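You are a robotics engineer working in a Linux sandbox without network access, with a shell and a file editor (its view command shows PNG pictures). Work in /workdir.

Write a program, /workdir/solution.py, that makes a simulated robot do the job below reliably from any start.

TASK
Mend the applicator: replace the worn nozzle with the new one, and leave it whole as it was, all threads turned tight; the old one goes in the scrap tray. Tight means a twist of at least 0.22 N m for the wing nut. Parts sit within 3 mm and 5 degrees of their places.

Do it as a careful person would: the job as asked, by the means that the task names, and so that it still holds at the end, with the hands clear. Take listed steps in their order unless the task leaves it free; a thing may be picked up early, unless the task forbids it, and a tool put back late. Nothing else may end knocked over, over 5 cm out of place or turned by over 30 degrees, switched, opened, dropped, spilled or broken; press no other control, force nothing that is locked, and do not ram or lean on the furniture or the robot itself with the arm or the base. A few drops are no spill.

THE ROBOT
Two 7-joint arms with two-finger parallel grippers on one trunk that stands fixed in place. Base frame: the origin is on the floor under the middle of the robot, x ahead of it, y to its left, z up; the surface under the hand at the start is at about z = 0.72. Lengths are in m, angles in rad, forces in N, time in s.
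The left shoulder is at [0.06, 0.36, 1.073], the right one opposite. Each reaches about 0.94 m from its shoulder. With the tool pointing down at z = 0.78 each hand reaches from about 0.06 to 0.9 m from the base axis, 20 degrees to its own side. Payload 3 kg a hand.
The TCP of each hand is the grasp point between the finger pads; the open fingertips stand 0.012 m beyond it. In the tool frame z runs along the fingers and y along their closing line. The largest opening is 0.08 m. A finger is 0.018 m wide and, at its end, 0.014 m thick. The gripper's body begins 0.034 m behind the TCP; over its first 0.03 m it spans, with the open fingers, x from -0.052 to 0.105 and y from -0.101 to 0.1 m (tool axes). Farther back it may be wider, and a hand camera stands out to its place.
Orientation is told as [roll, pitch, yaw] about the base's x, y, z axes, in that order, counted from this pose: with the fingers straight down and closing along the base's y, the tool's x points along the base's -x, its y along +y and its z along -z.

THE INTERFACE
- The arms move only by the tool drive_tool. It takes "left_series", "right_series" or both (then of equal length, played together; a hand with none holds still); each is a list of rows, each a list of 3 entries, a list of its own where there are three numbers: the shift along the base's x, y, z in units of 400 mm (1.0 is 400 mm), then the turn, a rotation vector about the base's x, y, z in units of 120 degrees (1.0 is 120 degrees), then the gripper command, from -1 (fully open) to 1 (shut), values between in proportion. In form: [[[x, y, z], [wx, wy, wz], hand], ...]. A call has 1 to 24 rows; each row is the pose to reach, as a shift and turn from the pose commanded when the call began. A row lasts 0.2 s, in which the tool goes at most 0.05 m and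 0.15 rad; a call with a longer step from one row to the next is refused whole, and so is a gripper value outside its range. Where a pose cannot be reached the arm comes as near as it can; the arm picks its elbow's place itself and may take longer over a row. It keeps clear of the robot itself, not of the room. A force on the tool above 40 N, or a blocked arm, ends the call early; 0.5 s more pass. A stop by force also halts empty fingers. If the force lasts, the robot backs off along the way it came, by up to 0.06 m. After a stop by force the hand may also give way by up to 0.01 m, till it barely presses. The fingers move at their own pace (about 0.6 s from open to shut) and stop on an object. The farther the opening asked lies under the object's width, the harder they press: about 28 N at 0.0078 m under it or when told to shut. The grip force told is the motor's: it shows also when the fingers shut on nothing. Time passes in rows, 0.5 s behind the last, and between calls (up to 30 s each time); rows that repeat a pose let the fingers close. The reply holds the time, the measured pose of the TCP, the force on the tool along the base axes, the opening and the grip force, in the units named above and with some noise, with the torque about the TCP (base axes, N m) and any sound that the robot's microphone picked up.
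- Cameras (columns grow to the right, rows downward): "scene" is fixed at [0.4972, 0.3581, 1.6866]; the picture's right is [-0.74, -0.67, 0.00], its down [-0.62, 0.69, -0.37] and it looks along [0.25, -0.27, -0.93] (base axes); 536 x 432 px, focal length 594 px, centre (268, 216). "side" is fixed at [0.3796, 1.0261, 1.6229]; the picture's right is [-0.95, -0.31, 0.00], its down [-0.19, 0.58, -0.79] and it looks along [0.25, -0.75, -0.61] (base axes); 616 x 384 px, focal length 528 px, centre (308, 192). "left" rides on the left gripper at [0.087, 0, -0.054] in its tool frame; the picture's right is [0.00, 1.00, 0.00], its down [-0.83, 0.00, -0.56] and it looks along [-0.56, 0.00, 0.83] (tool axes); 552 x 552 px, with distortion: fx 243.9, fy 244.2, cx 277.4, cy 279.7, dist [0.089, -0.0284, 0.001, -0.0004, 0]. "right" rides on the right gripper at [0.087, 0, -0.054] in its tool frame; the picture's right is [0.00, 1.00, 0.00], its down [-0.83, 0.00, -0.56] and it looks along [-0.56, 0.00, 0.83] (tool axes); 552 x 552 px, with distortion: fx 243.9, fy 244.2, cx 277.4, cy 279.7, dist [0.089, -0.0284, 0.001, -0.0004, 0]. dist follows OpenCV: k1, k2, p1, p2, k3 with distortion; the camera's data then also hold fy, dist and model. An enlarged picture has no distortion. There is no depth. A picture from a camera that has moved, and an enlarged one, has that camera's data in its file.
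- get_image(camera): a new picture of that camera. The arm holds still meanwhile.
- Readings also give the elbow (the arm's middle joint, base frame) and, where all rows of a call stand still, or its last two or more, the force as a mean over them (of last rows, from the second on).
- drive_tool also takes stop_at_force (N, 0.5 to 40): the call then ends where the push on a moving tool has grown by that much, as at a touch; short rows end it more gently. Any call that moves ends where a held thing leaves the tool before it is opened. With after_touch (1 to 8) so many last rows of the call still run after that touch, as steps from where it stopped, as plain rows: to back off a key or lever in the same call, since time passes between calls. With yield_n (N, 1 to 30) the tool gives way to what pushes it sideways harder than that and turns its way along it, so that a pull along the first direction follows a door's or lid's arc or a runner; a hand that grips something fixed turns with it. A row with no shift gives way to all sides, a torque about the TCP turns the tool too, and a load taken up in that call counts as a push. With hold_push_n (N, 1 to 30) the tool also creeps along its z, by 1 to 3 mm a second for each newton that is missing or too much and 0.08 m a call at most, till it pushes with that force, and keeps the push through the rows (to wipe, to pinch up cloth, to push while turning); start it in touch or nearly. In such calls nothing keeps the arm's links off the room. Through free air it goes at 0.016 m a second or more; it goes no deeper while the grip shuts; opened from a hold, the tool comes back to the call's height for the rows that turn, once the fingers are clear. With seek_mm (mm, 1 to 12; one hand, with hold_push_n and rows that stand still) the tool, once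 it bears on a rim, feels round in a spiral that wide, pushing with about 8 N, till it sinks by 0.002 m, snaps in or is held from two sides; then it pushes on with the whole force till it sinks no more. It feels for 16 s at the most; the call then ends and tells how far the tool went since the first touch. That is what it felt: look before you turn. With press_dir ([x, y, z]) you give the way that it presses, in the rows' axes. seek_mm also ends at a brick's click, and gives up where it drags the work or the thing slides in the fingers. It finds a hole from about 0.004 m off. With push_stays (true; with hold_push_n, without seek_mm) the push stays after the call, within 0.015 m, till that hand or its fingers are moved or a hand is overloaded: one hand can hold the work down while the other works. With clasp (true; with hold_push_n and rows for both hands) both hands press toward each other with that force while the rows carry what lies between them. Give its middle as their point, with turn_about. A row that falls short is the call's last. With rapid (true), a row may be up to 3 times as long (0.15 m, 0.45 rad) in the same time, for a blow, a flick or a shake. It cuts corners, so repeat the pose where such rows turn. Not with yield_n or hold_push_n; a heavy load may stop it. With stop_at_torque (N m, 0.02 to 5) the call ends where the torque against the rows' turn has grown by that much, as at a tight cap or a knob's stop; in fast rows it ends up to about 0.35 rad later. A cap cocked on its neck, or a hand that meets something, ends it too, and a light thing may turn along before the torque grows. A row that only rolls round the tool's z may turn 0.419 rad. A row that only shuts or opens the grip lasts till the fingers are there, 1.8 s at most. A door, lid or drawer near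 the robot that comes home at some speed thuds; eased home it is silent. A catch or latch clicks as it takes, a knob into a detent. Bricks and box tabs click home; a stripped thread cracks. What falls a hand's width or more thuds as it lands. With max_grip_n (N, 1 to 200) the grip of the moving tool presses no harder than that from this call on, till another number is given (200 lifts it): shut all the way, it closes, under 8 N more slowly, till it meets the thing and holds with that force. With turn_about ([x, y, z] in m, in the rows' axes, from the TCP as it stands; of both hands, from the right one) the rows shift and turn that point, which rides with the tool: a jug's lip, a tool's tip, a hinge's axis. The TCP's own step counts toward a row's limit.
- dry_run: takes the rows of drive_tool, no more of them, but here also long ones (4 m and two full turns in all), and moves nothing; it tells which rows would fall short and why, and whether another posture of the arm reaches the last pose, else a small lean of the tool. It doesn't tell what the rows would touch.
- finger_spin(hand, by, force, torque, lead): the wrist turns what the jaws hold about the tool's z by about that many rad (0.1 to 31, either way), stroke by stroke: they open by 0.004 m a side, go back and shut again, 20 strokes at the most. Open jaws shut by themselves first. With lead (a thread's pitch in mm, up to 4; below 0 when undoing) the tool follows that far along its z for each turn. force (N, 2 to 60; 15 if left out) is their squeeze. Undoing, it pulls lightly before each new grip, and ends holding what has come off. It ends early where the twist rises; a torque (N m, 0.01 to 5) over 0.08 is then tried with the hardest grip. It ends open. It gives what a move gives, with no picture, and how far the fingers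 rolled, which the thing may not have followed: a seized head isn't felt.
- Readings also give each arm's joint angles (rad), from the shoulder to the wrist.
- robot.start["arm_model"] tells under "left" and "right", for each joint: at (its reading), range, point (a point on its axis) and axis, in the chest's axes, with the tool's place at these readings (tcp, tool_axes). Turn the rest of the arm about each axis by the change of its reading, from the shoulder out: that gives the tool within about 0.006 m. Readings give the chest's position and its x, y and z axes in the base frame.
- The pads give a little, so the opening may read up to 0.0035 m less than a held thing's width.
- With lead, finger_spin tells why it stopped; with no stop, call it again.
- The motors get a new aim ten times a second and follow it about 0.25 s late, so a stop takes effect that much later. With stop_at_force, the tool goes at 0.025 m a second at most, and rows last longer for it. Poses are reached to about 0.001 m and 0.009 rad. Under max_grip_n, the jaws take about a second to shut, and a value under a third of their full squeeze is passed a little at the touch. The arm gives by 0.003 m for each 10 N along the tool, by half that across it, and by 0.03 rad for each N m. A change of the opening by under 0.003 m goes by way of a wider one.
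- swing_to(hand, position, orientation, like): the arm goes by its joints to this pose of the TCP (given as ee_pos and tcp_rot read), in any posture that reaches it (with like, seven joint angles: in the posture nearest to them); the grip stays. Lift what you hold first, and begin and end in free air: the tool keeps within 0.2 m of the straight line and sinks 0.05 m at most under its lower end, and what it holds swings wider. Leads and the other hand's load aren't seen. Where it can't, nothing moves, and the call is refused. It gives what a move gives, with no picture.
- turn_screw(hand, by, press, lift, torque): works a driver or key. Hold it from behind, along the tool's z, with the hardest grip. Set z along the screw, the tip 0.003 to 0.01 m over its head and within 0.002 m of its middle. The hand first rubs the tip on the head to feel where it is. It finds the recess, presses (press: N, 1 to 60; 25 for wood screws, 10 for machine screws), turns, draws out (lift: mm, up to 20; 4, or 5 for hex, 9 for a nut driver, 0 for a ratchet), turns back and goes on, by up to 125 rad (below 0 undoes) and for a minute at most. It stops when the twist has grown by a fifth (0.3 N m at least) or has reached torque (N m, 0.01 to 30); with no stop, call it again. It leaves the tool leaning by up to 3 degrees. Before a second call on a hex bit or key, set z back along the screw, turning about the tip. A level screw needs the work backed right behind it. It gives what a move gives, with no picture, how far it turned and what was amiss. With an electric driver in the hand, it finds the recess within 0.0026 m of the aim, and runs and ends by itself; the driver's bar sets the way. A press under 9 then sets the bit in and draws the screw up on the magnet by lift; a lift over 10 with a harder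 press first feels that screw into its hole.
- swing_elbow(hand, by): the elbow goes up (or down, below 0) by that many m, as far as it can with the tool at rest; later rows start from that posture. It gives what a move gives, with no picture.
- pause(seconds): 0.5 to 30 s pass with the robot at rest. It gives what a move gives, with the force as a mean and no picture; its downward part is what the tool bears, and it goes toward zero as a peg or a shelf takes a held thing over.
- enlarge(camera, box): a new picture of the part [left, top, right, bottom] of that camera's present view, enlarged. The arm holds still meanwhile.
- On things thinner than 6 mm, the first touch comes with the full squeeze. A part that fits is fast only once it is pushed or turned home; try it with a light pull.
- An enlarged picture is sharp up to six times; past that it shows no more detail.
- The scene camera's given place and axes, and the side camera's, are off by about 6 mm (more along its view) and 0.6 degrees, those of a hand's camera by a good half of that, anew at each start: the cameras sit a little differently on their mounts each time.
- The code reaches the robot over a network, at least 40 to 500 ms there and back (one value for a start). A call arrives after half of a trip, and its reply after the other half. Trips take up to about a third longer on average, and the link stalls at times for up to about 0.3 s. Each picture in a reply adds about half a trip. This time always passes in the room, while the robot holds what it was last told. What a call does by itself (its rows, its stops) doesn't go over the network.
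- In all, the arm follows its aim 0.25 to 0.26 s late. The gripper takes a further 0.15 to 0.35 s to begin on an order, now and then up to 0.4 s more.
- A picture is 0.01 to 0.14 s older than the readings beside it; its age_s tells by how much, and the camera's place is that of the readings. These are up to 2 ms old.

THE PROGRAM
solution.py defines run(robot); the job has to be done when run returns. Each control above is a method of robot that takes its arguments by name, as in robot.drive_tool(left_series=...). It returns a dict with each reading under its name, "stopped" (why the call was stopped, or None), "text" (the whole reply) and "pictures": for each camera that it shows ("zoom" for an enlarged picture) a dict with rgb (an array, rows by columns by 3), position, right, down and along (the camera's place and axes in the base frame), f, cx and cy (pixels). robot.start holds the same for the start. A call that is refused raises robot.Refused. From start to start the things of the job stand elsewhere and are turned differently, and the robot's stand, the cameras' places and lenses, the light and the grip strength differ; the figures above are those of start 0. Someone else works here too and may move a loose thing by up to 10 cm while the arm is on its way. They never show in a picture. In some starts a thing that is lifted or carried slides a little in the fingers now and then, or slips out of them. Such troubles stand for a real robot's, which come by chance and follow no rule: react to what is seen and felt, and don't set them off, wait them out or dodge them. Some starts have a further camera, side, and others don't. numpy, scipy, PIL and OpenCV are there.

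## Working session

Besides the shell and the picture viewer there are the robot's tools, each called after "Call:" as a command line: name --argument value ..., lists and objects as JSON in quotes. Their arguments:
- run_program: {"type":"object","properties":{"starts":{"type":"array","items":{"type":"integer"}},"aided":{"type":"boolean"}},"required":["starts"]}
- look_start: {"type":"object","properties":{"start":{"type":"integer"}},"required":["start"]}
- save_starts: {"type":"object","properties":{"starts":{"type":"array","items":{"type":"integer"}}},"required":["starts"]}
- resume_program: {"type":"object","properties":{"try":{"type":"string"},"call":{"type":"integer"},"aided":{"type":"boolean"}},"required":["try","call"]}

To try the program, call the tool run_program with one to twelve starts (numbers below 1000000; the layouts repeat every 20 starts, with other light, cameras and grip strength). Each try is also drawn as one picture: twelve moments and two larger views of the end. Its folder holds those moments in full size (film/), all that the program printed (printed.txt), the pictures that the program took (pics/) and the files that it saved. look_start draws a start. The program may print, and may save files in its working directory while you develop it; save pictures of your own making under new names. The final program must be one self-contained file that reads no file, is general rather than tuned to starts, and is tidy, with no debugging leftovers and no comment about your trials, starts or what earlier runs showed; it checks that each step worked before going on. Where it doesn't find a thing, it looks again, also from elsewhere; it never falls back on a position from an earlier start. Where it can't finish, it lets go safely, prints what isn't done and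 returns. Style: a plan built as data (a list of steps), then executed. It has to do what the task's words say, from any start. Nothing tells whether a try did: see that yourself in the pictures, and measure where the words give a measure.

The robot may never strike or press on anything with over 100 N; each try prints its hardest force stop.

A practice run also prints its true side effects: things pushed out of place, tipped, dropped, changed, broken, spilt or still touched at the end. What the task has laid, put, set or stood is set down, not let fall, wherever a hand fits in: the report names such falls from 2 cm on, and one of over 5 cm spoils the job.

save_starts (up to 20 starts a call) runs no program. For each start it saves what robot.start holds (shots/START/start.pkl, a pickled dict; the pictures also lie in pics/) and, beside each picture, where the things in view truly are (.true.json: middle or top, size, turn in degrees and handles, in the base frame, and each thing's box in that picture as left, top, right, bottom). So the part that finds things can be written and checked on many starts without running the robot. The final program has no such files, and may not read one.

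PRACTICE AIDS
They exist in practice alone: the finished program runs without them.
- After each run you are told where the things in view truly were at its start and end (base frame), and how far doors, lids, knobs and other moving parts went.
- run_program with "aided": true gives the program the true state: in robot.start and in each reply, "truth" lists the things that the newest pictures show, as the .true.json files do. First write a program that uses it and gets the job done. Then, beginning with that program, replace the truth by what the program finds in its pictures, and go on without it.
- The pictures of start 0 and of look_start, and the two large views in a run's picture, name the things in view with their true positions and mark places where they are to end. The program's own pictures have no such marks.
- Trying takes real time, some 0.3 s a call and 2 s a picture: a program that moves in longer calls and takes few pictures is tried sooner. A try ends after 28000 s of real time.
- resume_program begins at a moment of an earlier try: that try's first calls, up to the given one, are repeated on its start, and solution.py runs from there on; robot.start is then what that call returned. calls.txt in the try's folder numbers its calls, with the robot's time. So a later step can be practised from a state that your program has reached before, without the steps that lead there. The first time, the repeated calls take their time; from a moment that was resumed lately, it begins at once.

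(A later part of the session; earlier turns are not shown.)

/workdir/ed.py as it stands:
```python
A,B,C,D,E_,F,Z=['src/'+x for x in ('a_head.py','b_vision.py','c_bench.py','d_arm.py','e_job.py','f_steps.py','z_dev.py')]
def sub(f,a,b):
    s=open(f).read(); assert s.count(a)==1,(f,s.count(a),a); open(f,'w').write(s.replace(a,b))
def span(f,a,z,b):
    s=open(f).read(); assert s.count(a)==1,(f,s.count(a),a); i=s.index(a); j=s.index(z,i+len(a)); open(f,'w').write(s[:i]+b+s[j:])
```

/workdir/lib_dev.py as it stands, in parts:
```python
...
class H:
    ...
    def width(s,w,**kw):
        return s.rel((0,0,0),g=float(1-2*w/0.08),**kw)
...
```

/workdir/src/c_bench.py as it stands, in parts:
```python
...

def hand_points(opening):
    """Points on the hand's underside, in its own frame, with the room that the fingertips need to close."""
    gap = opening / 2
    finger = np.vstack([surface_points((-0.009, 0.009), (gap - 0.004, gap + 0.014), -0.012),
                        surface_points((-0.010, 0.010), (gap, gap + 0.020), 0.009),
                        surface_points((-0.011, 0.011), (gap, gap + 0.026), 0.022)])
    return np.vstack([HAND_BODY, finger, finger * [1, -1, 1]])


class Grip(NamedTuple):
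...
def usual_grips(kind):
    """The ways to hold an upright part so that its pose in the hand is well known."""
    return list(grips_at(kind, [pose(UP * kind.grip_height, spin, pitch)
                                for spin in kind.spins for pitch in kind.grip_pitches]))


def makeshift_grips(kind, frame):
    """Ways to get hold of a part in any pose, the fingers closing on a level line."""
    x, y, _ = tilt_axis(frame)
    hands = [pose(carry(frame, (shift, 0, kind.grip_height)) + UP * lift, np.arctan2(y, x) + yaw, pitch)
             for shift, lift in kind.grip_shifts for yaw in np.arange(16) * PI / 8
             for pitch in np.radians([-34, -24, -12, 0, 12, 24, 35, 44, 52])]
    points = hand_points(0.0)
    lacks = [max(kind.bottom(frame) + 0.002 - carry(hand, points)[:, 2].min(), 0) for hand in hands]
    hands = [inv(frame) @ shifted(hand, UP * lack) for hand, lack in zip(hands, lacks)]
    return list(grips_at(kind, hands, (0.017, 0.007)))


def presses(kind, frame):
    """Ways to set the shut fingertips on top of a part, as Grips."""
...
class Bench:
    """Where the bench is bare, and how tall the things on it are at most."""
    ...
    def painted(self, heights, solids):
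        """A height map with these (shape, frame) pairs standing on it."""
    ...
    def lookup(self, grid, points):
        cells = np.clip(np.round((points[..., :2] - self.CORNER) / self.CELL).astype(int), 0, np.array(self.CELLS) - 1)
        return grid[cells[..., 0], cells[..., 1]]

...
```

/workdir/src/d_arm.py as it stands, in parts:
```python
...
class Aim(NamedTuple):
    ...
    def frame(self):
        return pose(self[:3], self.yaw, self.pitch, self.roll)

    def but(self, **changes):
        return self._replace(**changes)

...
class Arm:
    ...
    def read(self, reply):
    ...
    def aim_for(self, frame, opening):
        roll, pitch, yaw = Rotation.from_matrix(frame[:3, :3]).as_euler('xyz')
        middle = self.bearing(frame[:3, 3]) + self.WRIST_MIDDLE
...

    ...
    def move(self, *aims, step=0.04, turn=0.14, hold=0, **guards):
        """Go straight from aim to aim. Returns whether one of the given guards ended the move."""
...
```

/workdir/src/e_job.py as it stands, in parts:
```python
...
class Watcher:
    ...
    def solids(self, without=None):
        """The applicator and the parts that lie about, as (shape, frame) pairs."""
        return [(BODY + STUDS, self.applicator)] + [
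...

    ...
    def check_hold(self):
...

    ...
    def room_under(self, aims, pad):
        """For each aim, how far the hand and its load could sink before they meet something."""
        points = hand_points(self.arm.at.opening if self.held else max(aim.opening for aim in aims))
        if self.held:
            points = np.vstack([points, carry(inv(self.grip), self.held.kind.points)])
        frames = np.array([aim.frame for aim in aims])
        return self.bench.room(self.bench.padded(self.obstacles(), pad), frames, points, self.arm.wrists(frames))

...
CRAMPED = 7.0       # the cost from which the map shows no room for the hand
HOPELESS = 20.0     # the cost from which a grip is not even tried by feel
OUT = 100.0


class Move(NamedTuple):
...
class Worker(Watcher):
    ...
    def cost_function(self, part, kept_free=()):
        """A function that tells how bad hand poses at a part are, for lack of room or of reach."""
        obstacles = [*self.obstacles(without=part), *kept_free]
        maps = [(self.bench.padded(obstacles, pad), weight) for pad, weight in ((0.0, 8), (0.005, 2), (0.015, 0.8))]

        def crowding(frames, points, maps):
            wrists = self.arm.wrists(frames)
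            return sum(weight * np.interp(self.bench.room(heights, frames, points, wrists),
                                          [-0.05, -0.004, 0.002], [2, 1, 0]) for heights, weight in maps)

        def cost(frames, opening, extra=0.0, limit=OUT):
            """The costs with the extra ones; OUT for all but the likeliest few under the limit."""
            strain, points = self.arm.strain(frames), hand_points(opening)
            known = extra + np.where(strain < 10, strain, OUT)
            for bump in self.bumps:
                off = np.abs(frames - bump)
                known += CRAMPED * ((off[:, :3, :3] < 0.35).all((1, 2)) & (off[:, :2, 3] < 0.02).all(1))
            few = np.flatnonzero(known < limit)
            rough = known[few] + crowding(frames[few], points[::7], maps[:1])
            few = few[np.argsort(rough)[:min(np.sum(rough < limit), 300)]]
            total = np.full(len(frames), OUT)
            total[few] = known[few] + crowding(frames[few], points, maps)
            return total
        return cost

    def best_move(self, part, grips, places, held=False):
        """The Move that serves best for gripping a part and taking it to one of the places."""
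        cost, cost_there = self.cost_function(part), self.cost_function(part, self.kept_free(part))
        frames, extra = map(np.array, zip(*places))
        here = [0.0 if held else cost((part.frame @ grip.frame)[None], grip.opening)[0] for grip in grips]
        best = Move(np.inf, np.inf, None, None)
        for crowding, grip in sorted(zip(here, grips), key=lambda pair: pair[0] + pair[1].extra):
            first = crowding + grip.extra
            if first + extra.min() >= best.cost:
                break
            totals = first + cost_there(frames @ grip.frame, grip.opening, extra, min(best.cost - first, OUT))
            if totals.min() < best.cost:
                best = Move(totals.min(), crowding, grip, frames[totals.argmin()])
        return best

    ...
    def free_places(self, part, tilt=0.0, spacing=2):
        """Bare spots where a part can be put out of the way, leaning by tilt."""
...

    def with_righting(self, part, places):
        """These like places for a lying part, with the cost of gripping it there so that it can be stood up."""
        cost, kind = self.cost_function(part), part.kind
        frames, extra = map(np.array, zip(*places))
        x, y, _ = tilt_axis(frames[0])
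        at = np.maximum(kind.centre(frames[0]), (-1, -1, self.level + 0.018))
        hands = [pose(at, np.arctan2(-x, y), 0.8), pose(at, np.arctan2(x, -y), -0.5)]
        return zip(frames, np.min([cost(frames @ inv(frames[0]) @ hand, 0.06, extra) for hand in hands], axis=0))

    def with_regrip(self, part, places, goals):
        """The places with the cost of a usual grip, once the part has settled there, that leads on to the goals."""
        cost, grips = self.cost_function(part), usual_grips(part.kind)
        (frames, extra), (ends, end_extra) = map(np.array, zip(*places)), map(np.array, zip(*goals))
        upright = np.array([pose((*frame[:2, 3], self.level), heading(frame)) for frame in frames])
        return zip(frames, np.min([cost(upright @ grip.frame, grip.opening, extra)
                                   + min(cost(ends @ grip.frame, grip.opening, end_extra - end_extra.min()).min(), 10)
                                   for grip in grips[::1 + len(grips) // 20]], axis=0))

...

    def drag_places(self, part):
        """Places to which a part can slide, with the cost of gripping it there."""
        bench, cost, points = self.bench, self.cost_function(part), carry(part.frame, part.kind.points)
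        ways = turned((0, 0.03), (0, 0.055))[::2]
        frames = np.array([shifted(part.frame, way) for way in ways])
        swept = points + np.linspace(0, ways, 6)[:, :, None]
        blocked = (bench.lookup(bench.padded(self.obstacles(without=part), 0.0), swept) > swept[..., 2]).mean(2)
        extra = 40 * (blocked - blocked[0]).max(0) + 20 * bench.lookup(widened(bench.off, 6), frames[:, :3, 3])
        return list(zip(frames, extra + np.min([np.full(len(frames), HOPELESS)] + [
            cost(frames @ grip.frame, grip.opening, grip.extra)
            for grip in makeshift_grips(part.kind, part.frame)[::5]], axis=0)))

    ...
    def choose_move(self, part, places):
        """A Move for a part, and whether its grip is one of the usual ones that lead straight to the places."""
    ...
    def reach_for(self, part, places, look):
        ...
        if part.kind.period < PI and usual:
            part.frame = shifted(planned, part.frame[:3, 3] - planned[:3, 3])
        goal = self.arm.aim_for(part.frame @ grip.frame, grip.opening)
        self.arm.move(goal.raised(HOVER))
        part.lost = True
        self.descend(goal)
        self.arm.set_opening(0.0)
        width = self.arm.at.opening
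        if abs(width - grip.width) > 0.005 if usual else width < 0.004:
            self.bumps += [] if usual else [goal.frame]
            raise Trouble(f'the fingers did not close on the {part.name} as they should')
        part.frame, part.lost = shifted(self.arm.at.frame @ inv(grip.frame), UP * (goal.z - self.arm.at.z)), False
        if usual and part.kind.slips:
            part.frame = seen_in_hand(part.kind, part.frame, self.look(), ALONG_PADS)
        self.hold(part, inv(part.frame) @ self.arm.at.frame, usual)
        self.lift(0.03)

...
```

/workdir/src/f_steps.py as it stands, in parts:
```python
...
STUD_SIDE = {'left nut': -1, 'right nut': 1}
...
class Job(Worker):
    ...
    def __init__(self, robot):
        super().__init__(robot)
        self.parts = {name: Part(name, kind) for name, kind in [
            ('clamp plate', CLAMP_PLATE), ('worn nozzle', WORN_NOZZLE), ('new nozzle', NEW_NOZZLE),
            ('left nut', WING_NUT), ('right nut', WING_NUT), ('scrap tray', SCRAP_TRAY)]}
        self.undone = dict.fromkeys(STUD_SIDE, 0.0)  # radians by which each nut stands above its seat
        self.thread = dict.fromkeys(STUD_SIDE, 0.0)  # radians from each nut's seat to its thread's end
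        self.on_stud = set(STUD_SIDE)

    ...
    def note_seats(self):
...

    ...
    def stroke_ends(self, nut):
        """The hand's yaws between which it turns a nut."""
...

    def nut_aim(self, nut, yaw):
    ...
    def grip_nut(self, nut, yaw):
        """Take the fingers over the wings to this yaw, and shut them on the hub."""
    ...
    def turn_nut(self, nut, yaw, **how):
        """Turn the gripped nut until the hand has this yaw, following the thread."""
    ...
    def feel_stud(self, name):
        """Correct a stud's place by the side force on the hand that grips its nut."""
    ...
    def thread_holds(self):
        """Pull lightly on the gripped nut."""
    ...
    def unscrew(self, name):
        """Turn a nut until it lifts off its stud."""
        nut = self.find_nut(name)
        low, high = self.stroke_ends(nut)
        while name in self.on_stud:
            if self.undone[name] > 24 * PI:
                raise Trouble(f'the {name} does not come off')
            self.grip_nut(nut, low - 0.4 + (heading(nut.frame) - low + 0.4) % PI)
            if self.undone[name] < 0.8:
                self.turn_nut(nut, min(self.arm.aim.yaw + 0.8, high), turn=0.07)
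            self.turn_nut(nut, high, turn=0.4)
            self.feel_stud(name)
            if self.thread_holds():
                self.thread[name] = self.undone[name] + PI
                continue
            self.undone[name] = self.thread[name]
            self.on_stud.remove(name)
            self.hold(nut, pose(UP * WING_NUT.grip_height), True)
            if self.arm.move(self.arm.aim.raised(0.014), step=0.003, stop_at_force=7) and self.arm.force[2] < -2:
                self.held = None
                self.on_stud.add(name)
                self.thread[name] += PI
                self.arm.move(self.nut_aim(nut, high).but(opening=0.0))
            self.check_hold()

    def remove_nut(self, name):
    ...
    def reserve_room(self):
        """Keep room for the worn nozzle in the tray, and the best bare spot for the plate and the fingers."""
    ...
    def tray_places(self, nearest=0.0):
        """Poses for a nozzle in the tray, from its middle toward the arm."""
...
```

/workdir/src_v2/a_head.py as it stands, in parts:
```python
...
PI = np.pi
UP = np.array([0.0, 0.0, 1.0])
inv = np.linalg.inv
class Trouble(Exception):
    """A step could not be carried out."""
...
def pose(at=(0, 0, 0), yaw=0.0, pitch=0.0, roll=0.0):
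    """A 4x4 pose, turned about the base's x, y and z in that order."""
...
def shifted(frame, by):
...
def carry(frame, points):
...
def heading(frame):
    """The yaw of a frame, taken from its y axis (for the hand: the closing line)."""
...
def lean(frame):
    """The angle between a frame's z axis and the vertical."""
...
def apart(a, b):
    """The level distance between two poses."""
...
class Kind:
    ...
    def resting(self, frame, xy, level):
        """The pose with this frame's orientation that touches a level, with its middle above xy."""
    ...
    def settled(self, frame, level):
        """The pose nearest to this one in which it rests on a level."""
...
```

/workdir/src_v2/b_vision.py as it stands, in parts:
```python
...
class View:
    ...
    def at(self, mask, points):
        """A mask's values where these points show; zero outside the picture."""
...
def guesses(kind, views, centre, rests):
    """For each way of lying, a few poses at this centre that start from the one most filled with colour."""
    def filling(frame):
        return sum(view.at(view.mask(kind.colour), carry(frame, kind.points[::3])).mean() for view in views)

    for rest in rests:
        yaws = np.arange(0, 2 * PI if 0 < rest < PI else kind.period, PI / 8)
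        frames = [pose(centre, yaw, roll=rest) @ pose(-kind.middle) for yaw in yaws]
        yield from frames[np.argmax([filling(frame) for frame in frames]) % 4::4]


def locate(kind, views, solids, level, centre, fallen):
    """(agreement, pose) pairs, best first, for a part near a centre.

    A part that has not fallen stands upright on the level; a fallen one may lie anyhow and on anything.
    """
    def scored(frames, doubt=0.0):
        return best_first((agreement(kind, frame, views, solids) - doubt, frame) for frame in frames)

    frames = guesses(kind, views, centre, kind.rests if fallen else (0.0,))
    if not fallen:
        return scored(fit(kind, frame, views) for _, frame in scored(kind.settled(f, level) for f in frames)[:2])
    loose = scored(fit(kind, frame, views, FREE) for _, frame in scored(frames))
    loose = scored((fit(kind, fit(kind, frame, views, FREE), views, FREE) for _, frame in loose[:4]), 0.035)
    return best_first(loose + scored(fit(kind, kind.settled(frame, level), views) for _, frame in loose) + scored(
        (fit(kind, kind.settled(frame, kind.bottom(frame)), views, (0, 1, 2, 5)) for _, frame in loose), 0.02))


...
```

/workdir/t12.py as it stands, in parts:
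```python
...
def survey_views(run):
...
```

```bash
cd /workdir; rm -rf src_v3; cp -r src src_v3; python - <<'EOF'
from ed import *
# closing room
span(C,'def hand_points(opening):','    finger = np.vstack([surface','''def hand_points(opening, width):
    """Points on the hand's underside, in its own frame, with the room that the fingertips need to close to a width."""
    gap = opening / 2
''')
sub(C,'(gap - 0.004, gap + 0.014), -0.012)','(width / 2, gap + 0.014), -0.012)')
sub(C,'points = hand_points(0.0)','points = hand_points(0.0, 0.0)')
sub(E_,'''        points = hand_points(self.arm.at.opening if self.held else max(aim.opening for aim in aims))
''','''        opening = self.arm.at.opening if self.held else max(aim.opening for aim in aims)
        points = hand_points(opening, opening)
''')
sub(E_,'''"""A function that tells how bad hand poses at a part are, for lack of room or of reach."""''','''"""A function that tells how bad a grip is at each of a part's poses, for lack of room or of reach."""''')
sub(E_,'''        def cost(frames, opening, extra=0.0, limit=OUT):
            """The costs with the extra ones; OUT for all but the likeliest few under the limit."""
            strain, points = self.arm.strain(frames), hand_points(opening)
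''','''        def cost(poses, grip, extra=0.0, limit=OUT):
            """The costs with the extra ones; OUT for all but the likeliest few under the limit."""
            frames = poses @ grip.frame
            strain, points = self.arm.strain(frames), hand_points(grip.opening, grip.width)
''')
sub(E_,'cost((part.frame @ grip.frame)[None], grip.opening)[0]','cost(part.frame[None], grip)[0]')
sub(E_,'cost_there(frames @ grip.frame, grip.opening, extra,','cost_there(frames, grip, extra,')
sub(E_,'''        return zip(frames, np.min([cost(frames @ inv(frames[0]) @ hand, 0.06, extra) for hand in hands], axis=0))''',
'''        grips = [Grip(inv(frames[0]) @ hand, 0.037, 0.06, 0.0) for hand in hands]
        return zip(frames, np.min([cost(frames, grip, extra) for grip in grips], axis=0))''')
sub(E_,'''        return zip(frames, np.min([cost(upright @ grip.frame, grip.opening, extra)
                                   + min(cost(ends @ grip.frame, grip.opening, end_extra - end_extra.min()).min(), 10)
''','''        return zip(frames, np.min([cost(upright, grip, extra) + min(cost(ends, grip, end_extra - end_extra.min()).min(), 10)
''')
sub(E_,'''            cost(frames @ grip.frame, grip.opening, grip.extra)
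            for grip in makeshift_grips(part.kind, part.frame)[::5]], axis=0)))''','''            cost(frames, grip, grip.extra) for grip in makeshift_grips(part.kind, part.frame)[::5]], axis=0)))''')
sub(E_,'if usual else width < 0.004:','if usual else width < 0.6 * grip.width:')
# nut standing on a wing
span(B,'    for rest in rests:\n        yaws','def locate(','''    for rest in rests:
        lying = 0 < rest < PI
        for spin in (0.0, PI / 2) if lying and kind.period == PI else (0.0,):
            frames = [pose(centre, yaw, roll=rest) @ pose(-kind.middle, spin)
                      for yaw in np.arange(0, 2 * PI if lying else kind.period, PI / 8)]
            yield from frames[np.argmax([filling(frame) for frame in frames]) % 4::4]


''')
# unscrew
span(F,'        while name in self.on_stud:\n            if self.undone[name] > 24','            if self.thread_holds():\n                self.thread[name] = self.undone','''        for _ in range(30):
            if name not in self.on_stud:
                return
            self.grip_nut(nut, low - 0.4 + (heading(nut.frame) - low + 0.4) % PI)
            if self.undone[name] < 0.8:
                self.turn_nut(nut, min(self.arm.aim.yaw + 0.8, high), turn=0.07)
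            if self.undone[name] < self.thread[name]:   # else it has been off before, and sits loose
                self.turn_nut(nut, high, turn=0.4, stop_at_torque=0.3)
                self.feel_stud(name)
''')
sub(F,'''                self.arm.move(self.nut_aim(nut, high).but(opening=0.0))
            self.check_hold()
''','''                self.arm.move(self.nut_aim(nut, self.arm.aim.yaw).but(opening=0.0))
            self.check_hold()
        raise Trouble(f'the {name} does not come off')
''')
sub(F,"self.thread = dict.fromkeys(STUD_SIDE, 0.0)  # radians from each nut's seat to its thread's end","self.thread = dict.fromkeys(STUD_SIDE, PI)   # radians from each nut's seat to its thread's end, at most")
EOF
sed -n '/def unscrew/,/def remove_nut/p' src/f_steps.py
cat > chain.py <<'EOF'
# offline: how many moves till a fallen part is in a usual grip
exec(open('t12.py').read().split("if __name__")[0])
from collections import Counter
name=sys.argv[1]; N=int(sys.argv[2]); tot=Counter(); T0=time.time()
for run in sys.argv[3:]:
    j,views=survey_views(run); j.bench=Bench(views,j.level,j.solids()); j.reserved={}; j.note_seats(); j.reserve_room()
    rng=np.random.default_rng(int(run.split('start')[1])); p=j.parts[name]; kind=p.kind; out=[]
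    if 'nut' in name: goals=[(pose(j.seats[name][:3,3]+0.008*UP,j.stroke_ends(p)[1]+s),0) for s in (0,PI)]
    else:
        for n,xy in (('left nut',(0.6,0.4)),('right nut',(0.6,0.45)),('clamp plate',(0.7,0.45))): j.parts[n].lost=True
        j.reserved={}; goals=j.tray_places() if 'worn' in name else [(j.seats[name]@pose(yaw=s),0) for s in kind.spins]
        if 'new' in name: j.parts['worn nozzle'].lost=True
    H=j.bench.painted(j.bench.ground,j.solids(without=p))
    for i in range(N):
        ways=[(r,0) for r in kind.rests[1:]]+([(PI/2,PI/2)] if 'nut' in name else [])
        roll,spin=ways[i%len(ways)]
        while True:
            xy=np.array([rng.uniform(0.55,0.78),j.applicator[1,3]+rng.uniform(-0.25,0.1)])
            f=kind.resting(pose(yaw=rng.uniform(-PI,PI),roll=roll)@pose(yaw=spin),xy,j.level)
            if j.bench.lookup(H,carry(f,kind.points)).max()<j.level+0.005: break
        p.frame=f; p.awkward=[]; j.bumps=[]; s=f'{np.degrees(roll):.0f}{"w" if spin else ""}@{xy[0]:.2f},{xy[1]:.2f}:'; n=0
        for n in range(10):
            m,usual=j.choose_move(p,goals)
            if m.crowding>CRAMPED:
                d=j.best_move(p,presses(kind,p.frame),j.drag_places(p))
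                if d.crowding<=CRAMPED: j.bumps.append(p.frame@d.grip.frame); p.frame=d.place; s+=' drag'; continue
                if m.crowding>HOPELESS: s+=' HOPELESS'; n=99; break
                s+=' FEEL'
            if usual: break
            p.frame=kind.settled(m.place,j.level); s+=f' {np.degrees(lean(m.place)):.0f}({m.crowding:.0f})'
        tot[n]+=1; out.append(s)
    print(run[4:],' | '.join(out),flush=True)
print(sorted(tot.items()),f'{time.time()-T0:.0f}s')
EOF
(python chain.py 'left nut' 6 030_start2{0,1,2,3} > /tmp/c1.txt 2>&1 &  python chain.py 'right nut' 6 030_start2{4,5,6,7} > /tmp/c2.txt 2>&1; wait); cat /tmp/c1.txt /tmp/c2.txt
```

```text
    def unscrew(self, name):
        """Turn a nut until it lifts off its stud."""
        nut = self.find_nut(name)
        low, high = self.stroke_ends(nut)
        for _ in range(30):
            if name not in self.on_stud:
                return
            self.grip_nut(nut, low - 0.4 + (heading(nut.frame) - low + 0.4) % PI)
            if self.undone[name] < 0.8:
                self.turn_nut(nut, min(self.arm.aim.yaw + 0.8, high), turn=0.07)
            if self.undone[name] < self.thread[name]:   # else it has been off before, and sits loose
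                self.turn_nut(nut, high, turn=0.4, stop_at_torque=0.3)
                self.feel_stud(name)
            if self.thread_holds():
                self.thread[name] = self.undone[name] + PI
                continue
            self.undone[name] = self.thread[name]
            self.on_stud.remove(name)
            self.hold(nut, pose(UP * WING_NUT.grip_height), True)
            if self.arm.move(self.arm.aim.raised(0.014), step=0.003, stop_at_force=7) and self.arm.force[2] < -2:
                self.held = None
                self.on_stud.add(name)
                self.thread[name] += PI
                self.arm.move(self.nut_aim(nut, self.arm.aim.yaw).but(opening=0.0))
            self.check_hold()
        raise Trouble(f'the {name} does not come off')

    def remove_nut(self, name):
start20 90@0.67,0.14: drag 90(4) 6(1) | 180@0.57,0.34: 180(0) 180(0) 180(0) 180(0) 180(0) 180(0) 180(0) 180(0) 180(0) 180(0) | 90w@0.65,0.22: 90(1) 13(1) | 90@0.62,0.03: 90(0) 6(1) | 180@0.63,0.03: 180(0) 180(0) 180(0) 180(0) 180(0) 180(0) 180(0) 180(0) 180(1) 180(0) | 90w@0.62,0.32: 13(0)
start21 90@0.57,0.22: 90(1) 90(0) 90(0) 90(0) 13(4) | 180@0.78,0.07: 180(1) 180(0) 180(0) 180(0) 180(0) 180(0) 180(0) 180(1) 180(0) 180(0) | 90w@0.71,0.08: 90(1) 13(1) | 90@0.77,0.12: drag 90(1) 90(0) 90(0) 90(0) 90(0) 90(0) 13(3) | 180@0.70,0.15: drag 180(0) 180(0) 180(0) 180(0) 180(0) 180(0) 180(0) 180(1) 180(0) | 90w@0.61,0.17: 90(0) 13(3)
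start22 90@0.63,0.07: 13(2) | 180@0.70,0.16: drag 180(0) 180(1) 180(1) 180(0) 180(0) 180(1) 180(2) 180(2) 180(2) | 90w@0.66,0.11: 13(2) | 90@0.73,0.15: drag 90(2) 90(1) 13(2) | 180@0.63,0.32: drag 180(0) 180(2) 180(1) 180(1) 180(0) 180(0) 180(2) 180(1) 180(1) | 90w@0.70,0.14: 90(4) 13(1)
start23 90@0.58,0.18: 13(2) | 180@0.60,0.03: 180(1) 180(0) 180(0) 180(0) 180(0) 180(0) 180(0) 180(0) 180(0) 180(0) | 90w@0.66,0.09: 90(1) 13(0) | 90@0.56,0.11: 90(1) 13(3) | 180@0.64,0.14: 180(4) 180(0) 180(1) 180(0) 180(0) 180(0) 180(0) 180(0) 180(0) 180(0) | 90w@0.77,-0.05: drag 90(0) 13(0)
[(1, 4), (2, 7), (3, 2), (4, 1), (5, 1), (8, 1), (9, 8)] 508s
start24 90@0.63,0.09: 90(0) 13(2) | 180@0.67,0.15: 180(4) 180(0) 180(0) 180(0) 180(1) 180(0) 180(0) 180(0) 180(0) 180(0) | 90w@0.75,-0.02: 90(0) 13(1) | 90@0.77,-0.04: 90(1) 90(0) 13(1) | 180@0.69,-0.03: 180(1) 180(0) 180(0) 180(0) 180(1) 180(0) 180(0) 180(0) 180(0) 180(0) | 90w@0.64,0.01: 13(1)
start25 90@0.59,-0.05: 13(2) | 180@0.63,-0.05: 180(1) 180(0) 180(0) 180(0) 180(0) 180(0) 180(0) 180(0) 180(0) 180(0) | 90w@0.60,0.22: 90(1) 13(1) | 90@0.63,0.22: 13(0) | 180@0.67,0.16: drag 180(0) 180(0) 180(0) 180(0) 180(0) 180(0) 180(0) 180(0) 180(0) | 90w@0.61,0.09: 90(0) 13(0)
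start26 90@0.66,-0.02: 90(0) 13(0) | 180@0.70,-0.04: 180(0) 180(0) 180(0) 180(0) 180(0) 180(0) 180(0) 180(0) 180(0) 180(0) | 90w@0.59,0.08: 13(1) | 90@0.63,0.22: 13(1) | 180@0.77,-0.04: 180(4) 180(0) 180(0) 180(0) 180(0) 180(0) 180(1) 180(2) 180(0) 180(0) | 90w@0.61,0.11: 13(0)
start27 90@0.55,-0.03: 13(1) | 180@0.75,0.24: HOPELESS | 90w@0.56,0.20: 13(1) | 90@0.57,0.06: 13(0) | 180@0.68,-0.10: 180(1) 180(0) 180(0) 180(0) 180(0) 180(0) 180(0) 180(0) 180(0) 180(0) | 90w@0.64,0.13: 13(5)
[(1, 10), (2, 5), (3, 1), (9, 7), (99, 1)] 376s
```

```bash
cd /workdir; python - <<'EOF'
from ed import *
span(E_,'    def with_righting(self, part, places):','    def drag_places(','''    def with_onward(self, part, places, goals):
        """These like places, with the cost of gripping the part once it has settled there and going on to a goal."""
        cost, kind = self.cost_function(part), part.kind
        (frames, extra), (ends, end_extra) = map(np.array, zip(*places)), map(np.array, zip(*goals))
        settled = frames @ inv(frames[0]) @ kind.settled(frames[0], self.level)
        grips = usual_grips(kind) if lean(settled[0]) < 0.1 else makeshift_grips(kind, settled[0], 2)
        grips = grips[::1 + len(grips) // 80]
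        onward = np.array([grip.extra + min(cost(ends, grip, end_extra).min(), end_extra.min() + 10) for grip in grips])
        return zip(frames, np.min([cost(settled, grips[i], extra) + onward[i] for i in np.argsort(onward)[:20]], axis=0))

    def better_places(self, part, goals):
        """Places in the open for a part that lies or is held badly, with the cost of the moves that are left."""
        kind, places, least = part.kind, [], min(extra for _, extra in goals)
        for share in (0.0, 0.5, 1.0):
            standing = self.with_onward(part, self.free_places(part, share * kind.rights_from, 4), goals)
            places += [(frame, extra - least + share) for frame, extra in standing]
        for rest in kind.rests[1:]:
            if rest < lean(part.frame) + 0.4:
                tilt = rest + TOPPLE * (lean(part.frame) > rest + 2 * TOPPLE)
                lying = self.with_onward(part, self.free_places(part, tilt, 4), places)
                places += [(shifted(frame, 0.008 * UP), extra + 3) for frame, extra in lying]
        return [(frame, extra + 5 * sum(apart(frame, other) < 0.025 and abs(lean(frame) - lean(other)) < 0.6
                                        for other in part.awkward)) for frame, extra in places]

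''')
sub(E_,'OUT = 100.0\n','OUT = 100.0\nTOPPLE = 0.65       # a part that is let go at this tilt from lying on its side falls on its side\n')
sub(C,'def makeshift_grips(kind, frame):','def makeshift_grips(kind, frame, ways=16):')
sub(C,'''"""Ways to get hold of a part in any pose, the fingers closing on a level line."""''','''"""Grips on a part in any pose, the fingers closing on a level line that is turned in so many ways."""''')
sub(C,'''for shift, lift in kind.grip_shifts for yaw in np.arange(16) * PI / 8''','''for shift, lift in kind.grip_shifts for yaw in np.arange(ways) * 2 * PI / ways''')
EOF
sed -n '/^def makeshift_grips/,/^def presses/p' src/c_bench.py
(python chain.py 'left nut' 6 030_start2{0,1} > /tmp/c1.txt 2>&1 &  python chain.py 'right nut' 6 030_start2{4,7} > /tmp/c2.txt 2>&1; wait); cat /tmp/c1.txt /tmp/c2.txt
```

```text
def makeshift_grips(kind, frame, ways=16):
    """Grips on a part in any pose, the fingers closing on a level line that is turned in so many ways."""
    x, y, _ = tilt_axis(frame)
    hands = [pose(carry(frame, (shift, 0, kind.grip_height)) + UP * lift, np.arctan2(y, x) + yaw, pitch)
             for shift, lift in kind.grip_shifts for yaw in np.arange(ways) * 2 * PI / ways
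             for pitch in np.radians([-34, -24, -12, 0, 12, 24, 35, 44, 52])]
    points = hand_points(0.0, 0.0)
    lacks = [max(kind.bottom(frame) + 0.002 - carry(hand, points)[:, 2].min(), 0) for hand in hands]
    hands = [inv(frame) @ shifted(hand, UP * lack) for hand, lack in zip(hands, lacks)]
    return list(grips_at(kind, hands, (0.017, 0.007)))


def presses(kind, frame):
Still running in the background as job /tmp/bash_jobs.1000/9df7c1ef14e3 (pid 8105).
```

```bash
cat /tmp/c1.txt /tmp/c2.txt
```

```text
start20 90@0.67,0.14: drag 90(4) 90(0) 6(1) | 180@0.57,0.34: 180(0) 180(0) 180(0) 180(0) 180(0) 180(0) 180(0) 180(2) 180(0) 180(0) | 90w@0.65,0.22: drag 13(4) | 90@0.62,0.03: 90(0) 6(1) | 180@0.63,0.03: 180(0) 180(0) 180(0) 180(0) 180(0) 180(0) 180(0) 180(0) 180(0) 180(0) | 90w@0.62,0.32: 13(0)
start21 90@0.57,0.22: 90(1) 90(0) 90(0) 13(4) | 180@0.78,0.07: 180(1) 180(0) 180(0) 180(0) 180(0) 180(0) 180(0) 180(0) 180(0) 180(0) | 90w@0.71,0.08: 90(1) 13(1) | 90@0.77,0.12: drag drag drag drag 13(0) | 180@0.70,0.15: 180(5) 180(0) 180(0) 180(0) 180(0) 180(0) 180(0) 180(0) 180(0) 180(0) | 90w@0.61,0.17: 90(0) drag 13(1)
[(1, 1), (2, 3), (3, 1), (4, 2), (5, 1), (9, 4)] 666s
start24 90@0.63,0.09: drag 13(6) | 180@0.67,0.15: 180(4) 180(0) 180(0) 180(0) 180(0) 180(0) 180(0) 180(0) 180(0) 180(0) | 90w@0.75,-0.02: 90(0) 90(0) 90(0) 13(1) | 90@0.77,-0.04: 90(1) 90(0) 90(1) 90(1) 13(0) | 180@0.69,-0.03: 180(0) 180(0) 180(0) 180(0) 180(0) 180(0) 180(0) 180(0) 180(0) 180(0) | 90w@0.64,0.01: 13(1)
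start27 90@0.55,-0.03: 13(1) | 180@0.75,0.24: HOPELESS | 90w@0.56,0.20: 13(1) | 90@0.57,0.06: 13(0) | 180@0.68,-0.10: 180(1) 180(0) 180(0) 180(0) 180(0) 180(0) 180(0) 180(0) 180(0) 180(0) | 90w@0.64,0.13: 13(5)
[(1, 5), (2, 1), (4, 1), (5, 1), (9, 3), (99, 1)] 537s
```

```bash
cd /workdir; cat > c2.py <<'EOF'
exec(open('t12.py').read().split("if __name__")[0])
j,views=survey_views('030_start24'); j.bench=Bench(views,j.level,j.solids()); j.reserved={}; j.note_seats(); j.reserve_room()
name='right nut'; p=j.parts[name]; kind=p.kind
goals=[(pose(j.seats[name][:3,3]+0.008*UP,j.stroke_ends(p)[1]+s),0) for s in (0,PI)]
p.frame=kind.resting(pose(yaw=1.5,roll=PI),np.array([0.62,0.0]),j.level)
t=time.time(); P=j.better_places(p,goals); print(time.time()-t)
by={}
for f,e in P: by.setdefault(round(np.degrees(lean(f))),[]).append((f,e))
G=makeshift_grips(kind,p.frame); print(len(G))
cost=j.cost_function(p)
for k,v in by.items():
    b=min(v,key=lambda x:x[1]); print(k,len(v),round(b[1],1),np.round(b[0][:3,3],2))
for g in makeshift_grips(kind,p.frame,2):
    h=p.frame@g.frame; out=[]
    for k,v in by.items():
        fr,ex=map(np.array,zip(*v)); c=cost(fr,g,ex); out.append(f'{k}:{c.min():.1f}')
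    print(np.round(h[2,3],3),np.round(np.degrees(j.arm.aim_for(h,0)[3:6])),f'w {g.width:.3f} o {g.opening:.3f} x {g.extra:.1f} here {cost(p.frame[None],g)[0]:.1f}',*out)
EOF
python c2.py
```

```text
7.775678396224976
576
0 1500 1.9 [ 0.59 -0.04  0.72]
6 1500 2.4 [ 0.59 -0.04  0.72]
13 1500 2.9 [ 0.59 -0.04  0.72]
127 1500 19.8 [ 0.6  -0.04  0.75]
180 1500 16.3 [ 0.59 -0.04  0.75]
0.737 [ 86. -34.   0.] w 0.018 o 0.035 x 0.0 here 100.0 0:100.0 6:100.0 13:100.0 127:100.0 180:16.9
0.737 [ 86. -34.   0.] w 0.018 o 0.025 x 1.5 here 100.0 0:100.0 6:100.0 13:100.0 127:100.0 180:16.9
0.737 [ 86. -24.  -0.] w 0.018 o 0.035 x 0.0 here 100.0 0:100.0 6:100.0 13:100.0 127:100.0 180:16.7
0.737 [ 86. -24.  -0.] w 0.018 o 0.025 x 1.5 here 100.0 0:100.0 6:100.0 13:100.0 127:100.0 180:16.7
0.736 [ 86. -12.   0.] w 0.018 o 0.035 x 0.0 here 100.0 0:100.0 6:100.0 13:100.0 127:100.0 180:16.5
0.736 [ 86. -12.   0.] w 0.018 o 0.025 x 1.5 here 100.0 0:100.0 6:100.0 13:100.0 127:100.0 180:16.5
0.734 [86.  0.  0.] w 0.018 o 0.035 x 0.0 here 100.0 0:100.0 6:100.0 13:100.0 127:100.0 180:16.3
0.734 [86.  0.  0.] w 0.018 o 0.025 x 1.5 here 100.0 0:100.0 6:100.0 13:100.0 127:100.0 180:16.3
0.736 [86. 12.  0.] w 0.018 o 0.035 x 0.0 here 100.0 0:100.0 6:100.0 13:100.0 127:100.0 180:16.5
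0.736 [86. 12.  0.] w 0.018 o 0.025 x 1.5 here 100.0 0:100.0 6:100.0 13:100.0 127:100.0 180:16.5
0.737 [86. 24.  0.] w 0.018 o 0.035 x 0.0 here 100.0 0:100.0 6:100.0 13:100.0 127:100.0 180:16.7
0.737 [86. 24.  0.] w 0.018 o 0.025 x 1.5 here 100.0 0:100.0 6:100.0 13:100.0 127:100.0 180:16.7
0.737 [86. 35. -0.] w 0.018 o 0.035 x 0.0 here 100.0 0:100.0 6:100.0 13:100.0 127:100.0 180:17.7
0.737 [86. 35. -0.] w 0.018 o 0.025 x 1.5 here 100.0 0:100.0 6:100.0 13:100.0 127:100.0 180:17.7
0.737 [86. 44. -0.] w 0.018 o 0.035 x 0.0 here 100.0 0:100.0 6:100.0 13:100.0 127:100.0 180:18.0
0.737 [86. 44. -0.] w 0.018 o 0.025 x 1.5 here 100.0 0:100.0 6:100.0 13:100.0 127:100.0 180:18.0
0.737 [86. 52.  0.] w 0.018 o 0.035 x 0.0 here 100.0 0:100.0 6:100.0 13:100.0 127:100.0 180:18.1
0.737 [86. 52.  0.] w 0.018 o 0.025 x 1.5 here 100.0 0:100.0 6:100.0 13:100.0 127:100.0 180:18.1
0.737 [-94. -34.   0.] w 0.018 o 0.035 x 0.0 here 0.6 0:100.0 6:100.0 13:100.0 127:100.0 180:16.9
0.737 [-94. -34.   0.] w 0.018 o 0.025 x 1.5 here 0.6 0:100.0 6:100.0 13:100.0 127:100.0 180:16.9
0.737 [-94. -24.   0.] w 0.018 o 0.035 x 0.0 here 0.5 0:100.0 6:100.0 13:100.0 127:100.0 180:16.7
0.737 [-94. -24.   0.] w 0.018 o 0.025 x 1.5 here 0.5 0:100.0 6:100.0 13:100.0 127:100.0 180:16.7
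0.736 [-94. -12.   0.] w 0.018 o 0.035 x 0.0 here 0.3 0:100.0 6:100.0 13:100.0 127:100.0 180:16.5
0.736 [-94. -12.   0.] w 0.018 o 0.025 x 1.5 here 0.3 0:100.0 6:100.0 13:100.0 127:100.0 180:16.5
0.734 [-94.   0.   0.] w 0.018 o 0.035 x 0.0 here 0.1 0:100.0 6:100.0 13:100.0 127:100.0 180:16.3
0.734 [-94.   0.   0.] w 0.018 o 0.025 x 1.5 here 0.1 0:100.0 6:100.0 13:100.0 127:100.0 180:16.3
0.736 [-94.  12.   0.] w 0.018 o 0.035 x 0.0 here 0.3 0:100.0 6:100.0 13:100.0 127:100.0 180:16.5
0.736 [-94.  12.   0.] w 0.018 o 0.025 x 1.5 here 0.3 0:100.0 6:100.0 13:100.0 127:100.0 180:16.5
0.737 [-94.  24.   0.] w 0.018 o 0.035 x 0.0 here 0.5 0:100.0 6:100.0 13:100.0 127:100.0 180:16.7
0.737 [-94.  24.   0.] w 0.018 o 0.025 x 1.5 here 0.5 0:100.0 6:100.0 13:100.0 127:100.0 180:16.7
0.737 [-94.  35.   0.] w 0.018 o 0.035 x 0.0 here 0.7 0:100.0 6:100.0 13:100.0 127:100.0 180:17.7
0.737 [-94.  35.   0.] w 0.018 o 0.025 x 1.5 here 0.7 0:100.0 6:100.0 13:100.0 127:100.0 180:17.7
0.737 [-94.  44.   0.] w 0.018 o 0.035 x 0.0 here 3.7 0:100.0 6:100.0 13:100.0 127:100.0 180:18.0
0.737 [-94.  44.   0.] w 0.018 o 0.025 x 1.5 here 3.7 0:100.0 6:100.0 13:100.0 127:100.0 180:18.0
0.737 [-94.  52.   0.] w 0.018 o 0.035 x 0.0 here 4.9 0:100.0 6:100.0 13:100.0 127:100.0 180:18.1
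0.737 [-94.  52.   0.] w 0.018 o 0.025 x 1.5 here 4.9 0:100.0 6:100.0 13:100.0 127:100.0 180:18.1
0.737 [ 86. -34.   0.] w 0.018 o 0.035 x 0.0 here 100.0 0:100.0 6:100.0 13:100.0 127:100.0 180:16.9
0.737 [ 86. -34.   0.] w 0.018 o 0.025 x 1.5 here 100.0 0:100.0 6:100.0 13:100.0 127:100.0 180:16.9
0.737 [ 86. -24.  -0.] w 0.018 o 0.035 x 0.0 here 100.0 0:100.0 6:100.0 13:100.0 127:100.0 180:16.7
0.737 [ 86. -24.  -0.] w 0.018 o 0.025 x 1.5 here 100.0 0:100.0 6:100.0 13:100.0 127:100.0 180:16.7
0.736 [ 86. -12.   0.] w 0.018 o 0.035 x 0.0 here 100.0 0:100.0 6:100.0 13:100.0 127:100.0 180:16.5
0.736 [ 86. -12.   0.] w 0.018 o 0.025 x 1.5 here 100.0 0:100.0 6:100.0 13:100.0 127:100.0 180:16.5
0.734 [86.  0.  0.] w 0.018 o 0.035 x 0.0 here 100.0 0:100.0 6:100.0 13:100.0 127:100.0 180:16.3
0.734 [86.  0.  0.] w 0.018 o 0.025 x 1.5 here 100.0 0:100.0 6:100.0 13:100.0 127:100.0 180:16.3
0.736 [86. 12.  0.] w 0.018 o 0.035 x 0.0 here 100.0 0:100.0 6:100.0 13:100.0 127:100.0 180:16.5
0.736 [86. 12.  0.] w 0.018 o 0.025 x 1.5 here 100.0 0:100.0 6:100.0 13:100.0 127:100.0 180:16.5
0.737 [86. 24.  0.] w 0.018 o 0.035 x 0.0 here 100.0 0:100.0 6:100.0 13:100.0 127:100.0 180:16.7
0.737 [86. 24.  0.] w 0.018 o 0.025 x 1.5 here 100.0 0:100.0 6:100.0 13:100.0 127:100.0 180:16.7
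0.737 [86. 35. -0.] w 0.018 o 0.035 x 0.0 here 100.0 0:100.0 6:100.0 13:100.0 127:100.0 180:17.7
0.737 [86. 35. -0.] w 0.018 o 0.025 x 1.5 here 100.0 0:100.0 6:100.0 13:100.0 127:100.0 180:17.7
0.737 [86. 44. -0.] w 0.018 o 0.035 x 0.0 here 100.0 0:100.0 6:100.0 13:100.0 127:100.0 180:18.0
0.737 [86. 44. -0.] w 0.018 o 0.025 x 1.5 here 100.0 0:100.0 6:100.0 13:100.0 127:100.0 180:18.0
0.737 [86. 52.  0.] w 0.018 o 0.035 x 0.0 here 100.0 0:100.0 6:100.0 13:100.0 127:100.0 180:18.1
0.737 [86. 52.  0.] w 0.018 o 0.025 x 1.5 here 100.0 0:100.0 6:100.0 13:100.0 127:100.0 180:18.1
0.737 [-94. -34.   0.] w 0.018 o 0.035 x 0.0 here 0.6 0:100.0 6:100.0 13:100.0 127:100.0 180:16.9
0.737 [-94. -34.   0.] w 0.018 o 0.025 x 1.5 here 0.6 0:100.0 6:100.0 13:100.0 127:100.0 180:16.9
0.737 [-94. -24.   0.] w 0.018 o 0.035 x 0.0 here 0.5 0:100.0 6:100.0 13:100.0 127:100.0 180:16.7
0.737 [-94. -24.   0.] w 0.018 o 0.025 x 1.5 here 0.5 0:100.0 6:100.0 13:100.0 127:100.0 180:16.7
0.736 [-94. -12.   0.] w 0.018 o 0.035 x 0.0 here 0.3 0:100.0 6:100.0 13:100.0 127:100.0 180:16.5
0.736 [-94. -12.   0.] w 0.018 o 0.025 x 1.5 here 0.3 0:100.0 6:100.0 13:100.0 127:100.0 180:16.5
0.734 [-94.   0.   0.] w 0.018 o 0.035 x 0.0 here 0.1 0:100.0 6:100.0 13:100.0 127:100.0 180:16.3
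0.734 [-94.   0.   0.] w 0.018 o 0.025 x 1.5 here 0.1 0:100.0 6:100.0 13:100.0 127:100.0 180:16.3
0.736 [-94.  12.   0.] w 0.018 o 0.035 x 0.0 here 0.3 0:100.0 6:100.0 13:100.0 127:100.0 180:16.5
0.736 [-94.  12.   0.] w 0.018 o 0.025 x 1.5 here 0.3 0:100.0 6:100.0 13:100.0 127:100.0 180:16.5
0.737 [-94.  24.   0.] w 0.018 o 0.035 x 0.0 here 0.5 0:100.0 6:100.0 13:100.0 127:100.0 180:16.7
0.737 [-94.  24.   0.] w 0.018 o 0.025 x 1.5 here 0.5 0:100.0 6:100.0 13:100.0 127:100.0 180:16.7
0.737 [-94.  35.   0.] w 0.018 o 0.035 x 0.0 here 0.7 0:100.0 6:100.0 13:100.0 127:100.0 180:17.7
0.737 [-94.  35.   0.] w 0.018 o 0.025 x 1.5 here 0.7 0:100.0 6:100.0 13:100.0 127:100.0 180:17.7
0.737 [-94.  44.   0.] w 0.018 o 0.035 x 0.0 here 3.7 0:100.0 6:100.0 13:100.0 127:100.0 180:18.0
0.737 [-94.  44.   0.] w 0.018 o 0.025 x 1.5 here 3.7 0:100.0 6:100.0 13:100.0 127:100.0 180:18.0
0.737 [-94.  52.   0.] w 0.018 o 0.035 x 0.0 here 4.9 0:100.0 6:100.0 13:100.0 127:100.0 180:18.1
0.737 [-94.  52.   0.] w 0.018 o 0.025 x 1.5 here 4.9 0:100.0 6:100.0 13:100.0 127:100.0 180:18.1
```

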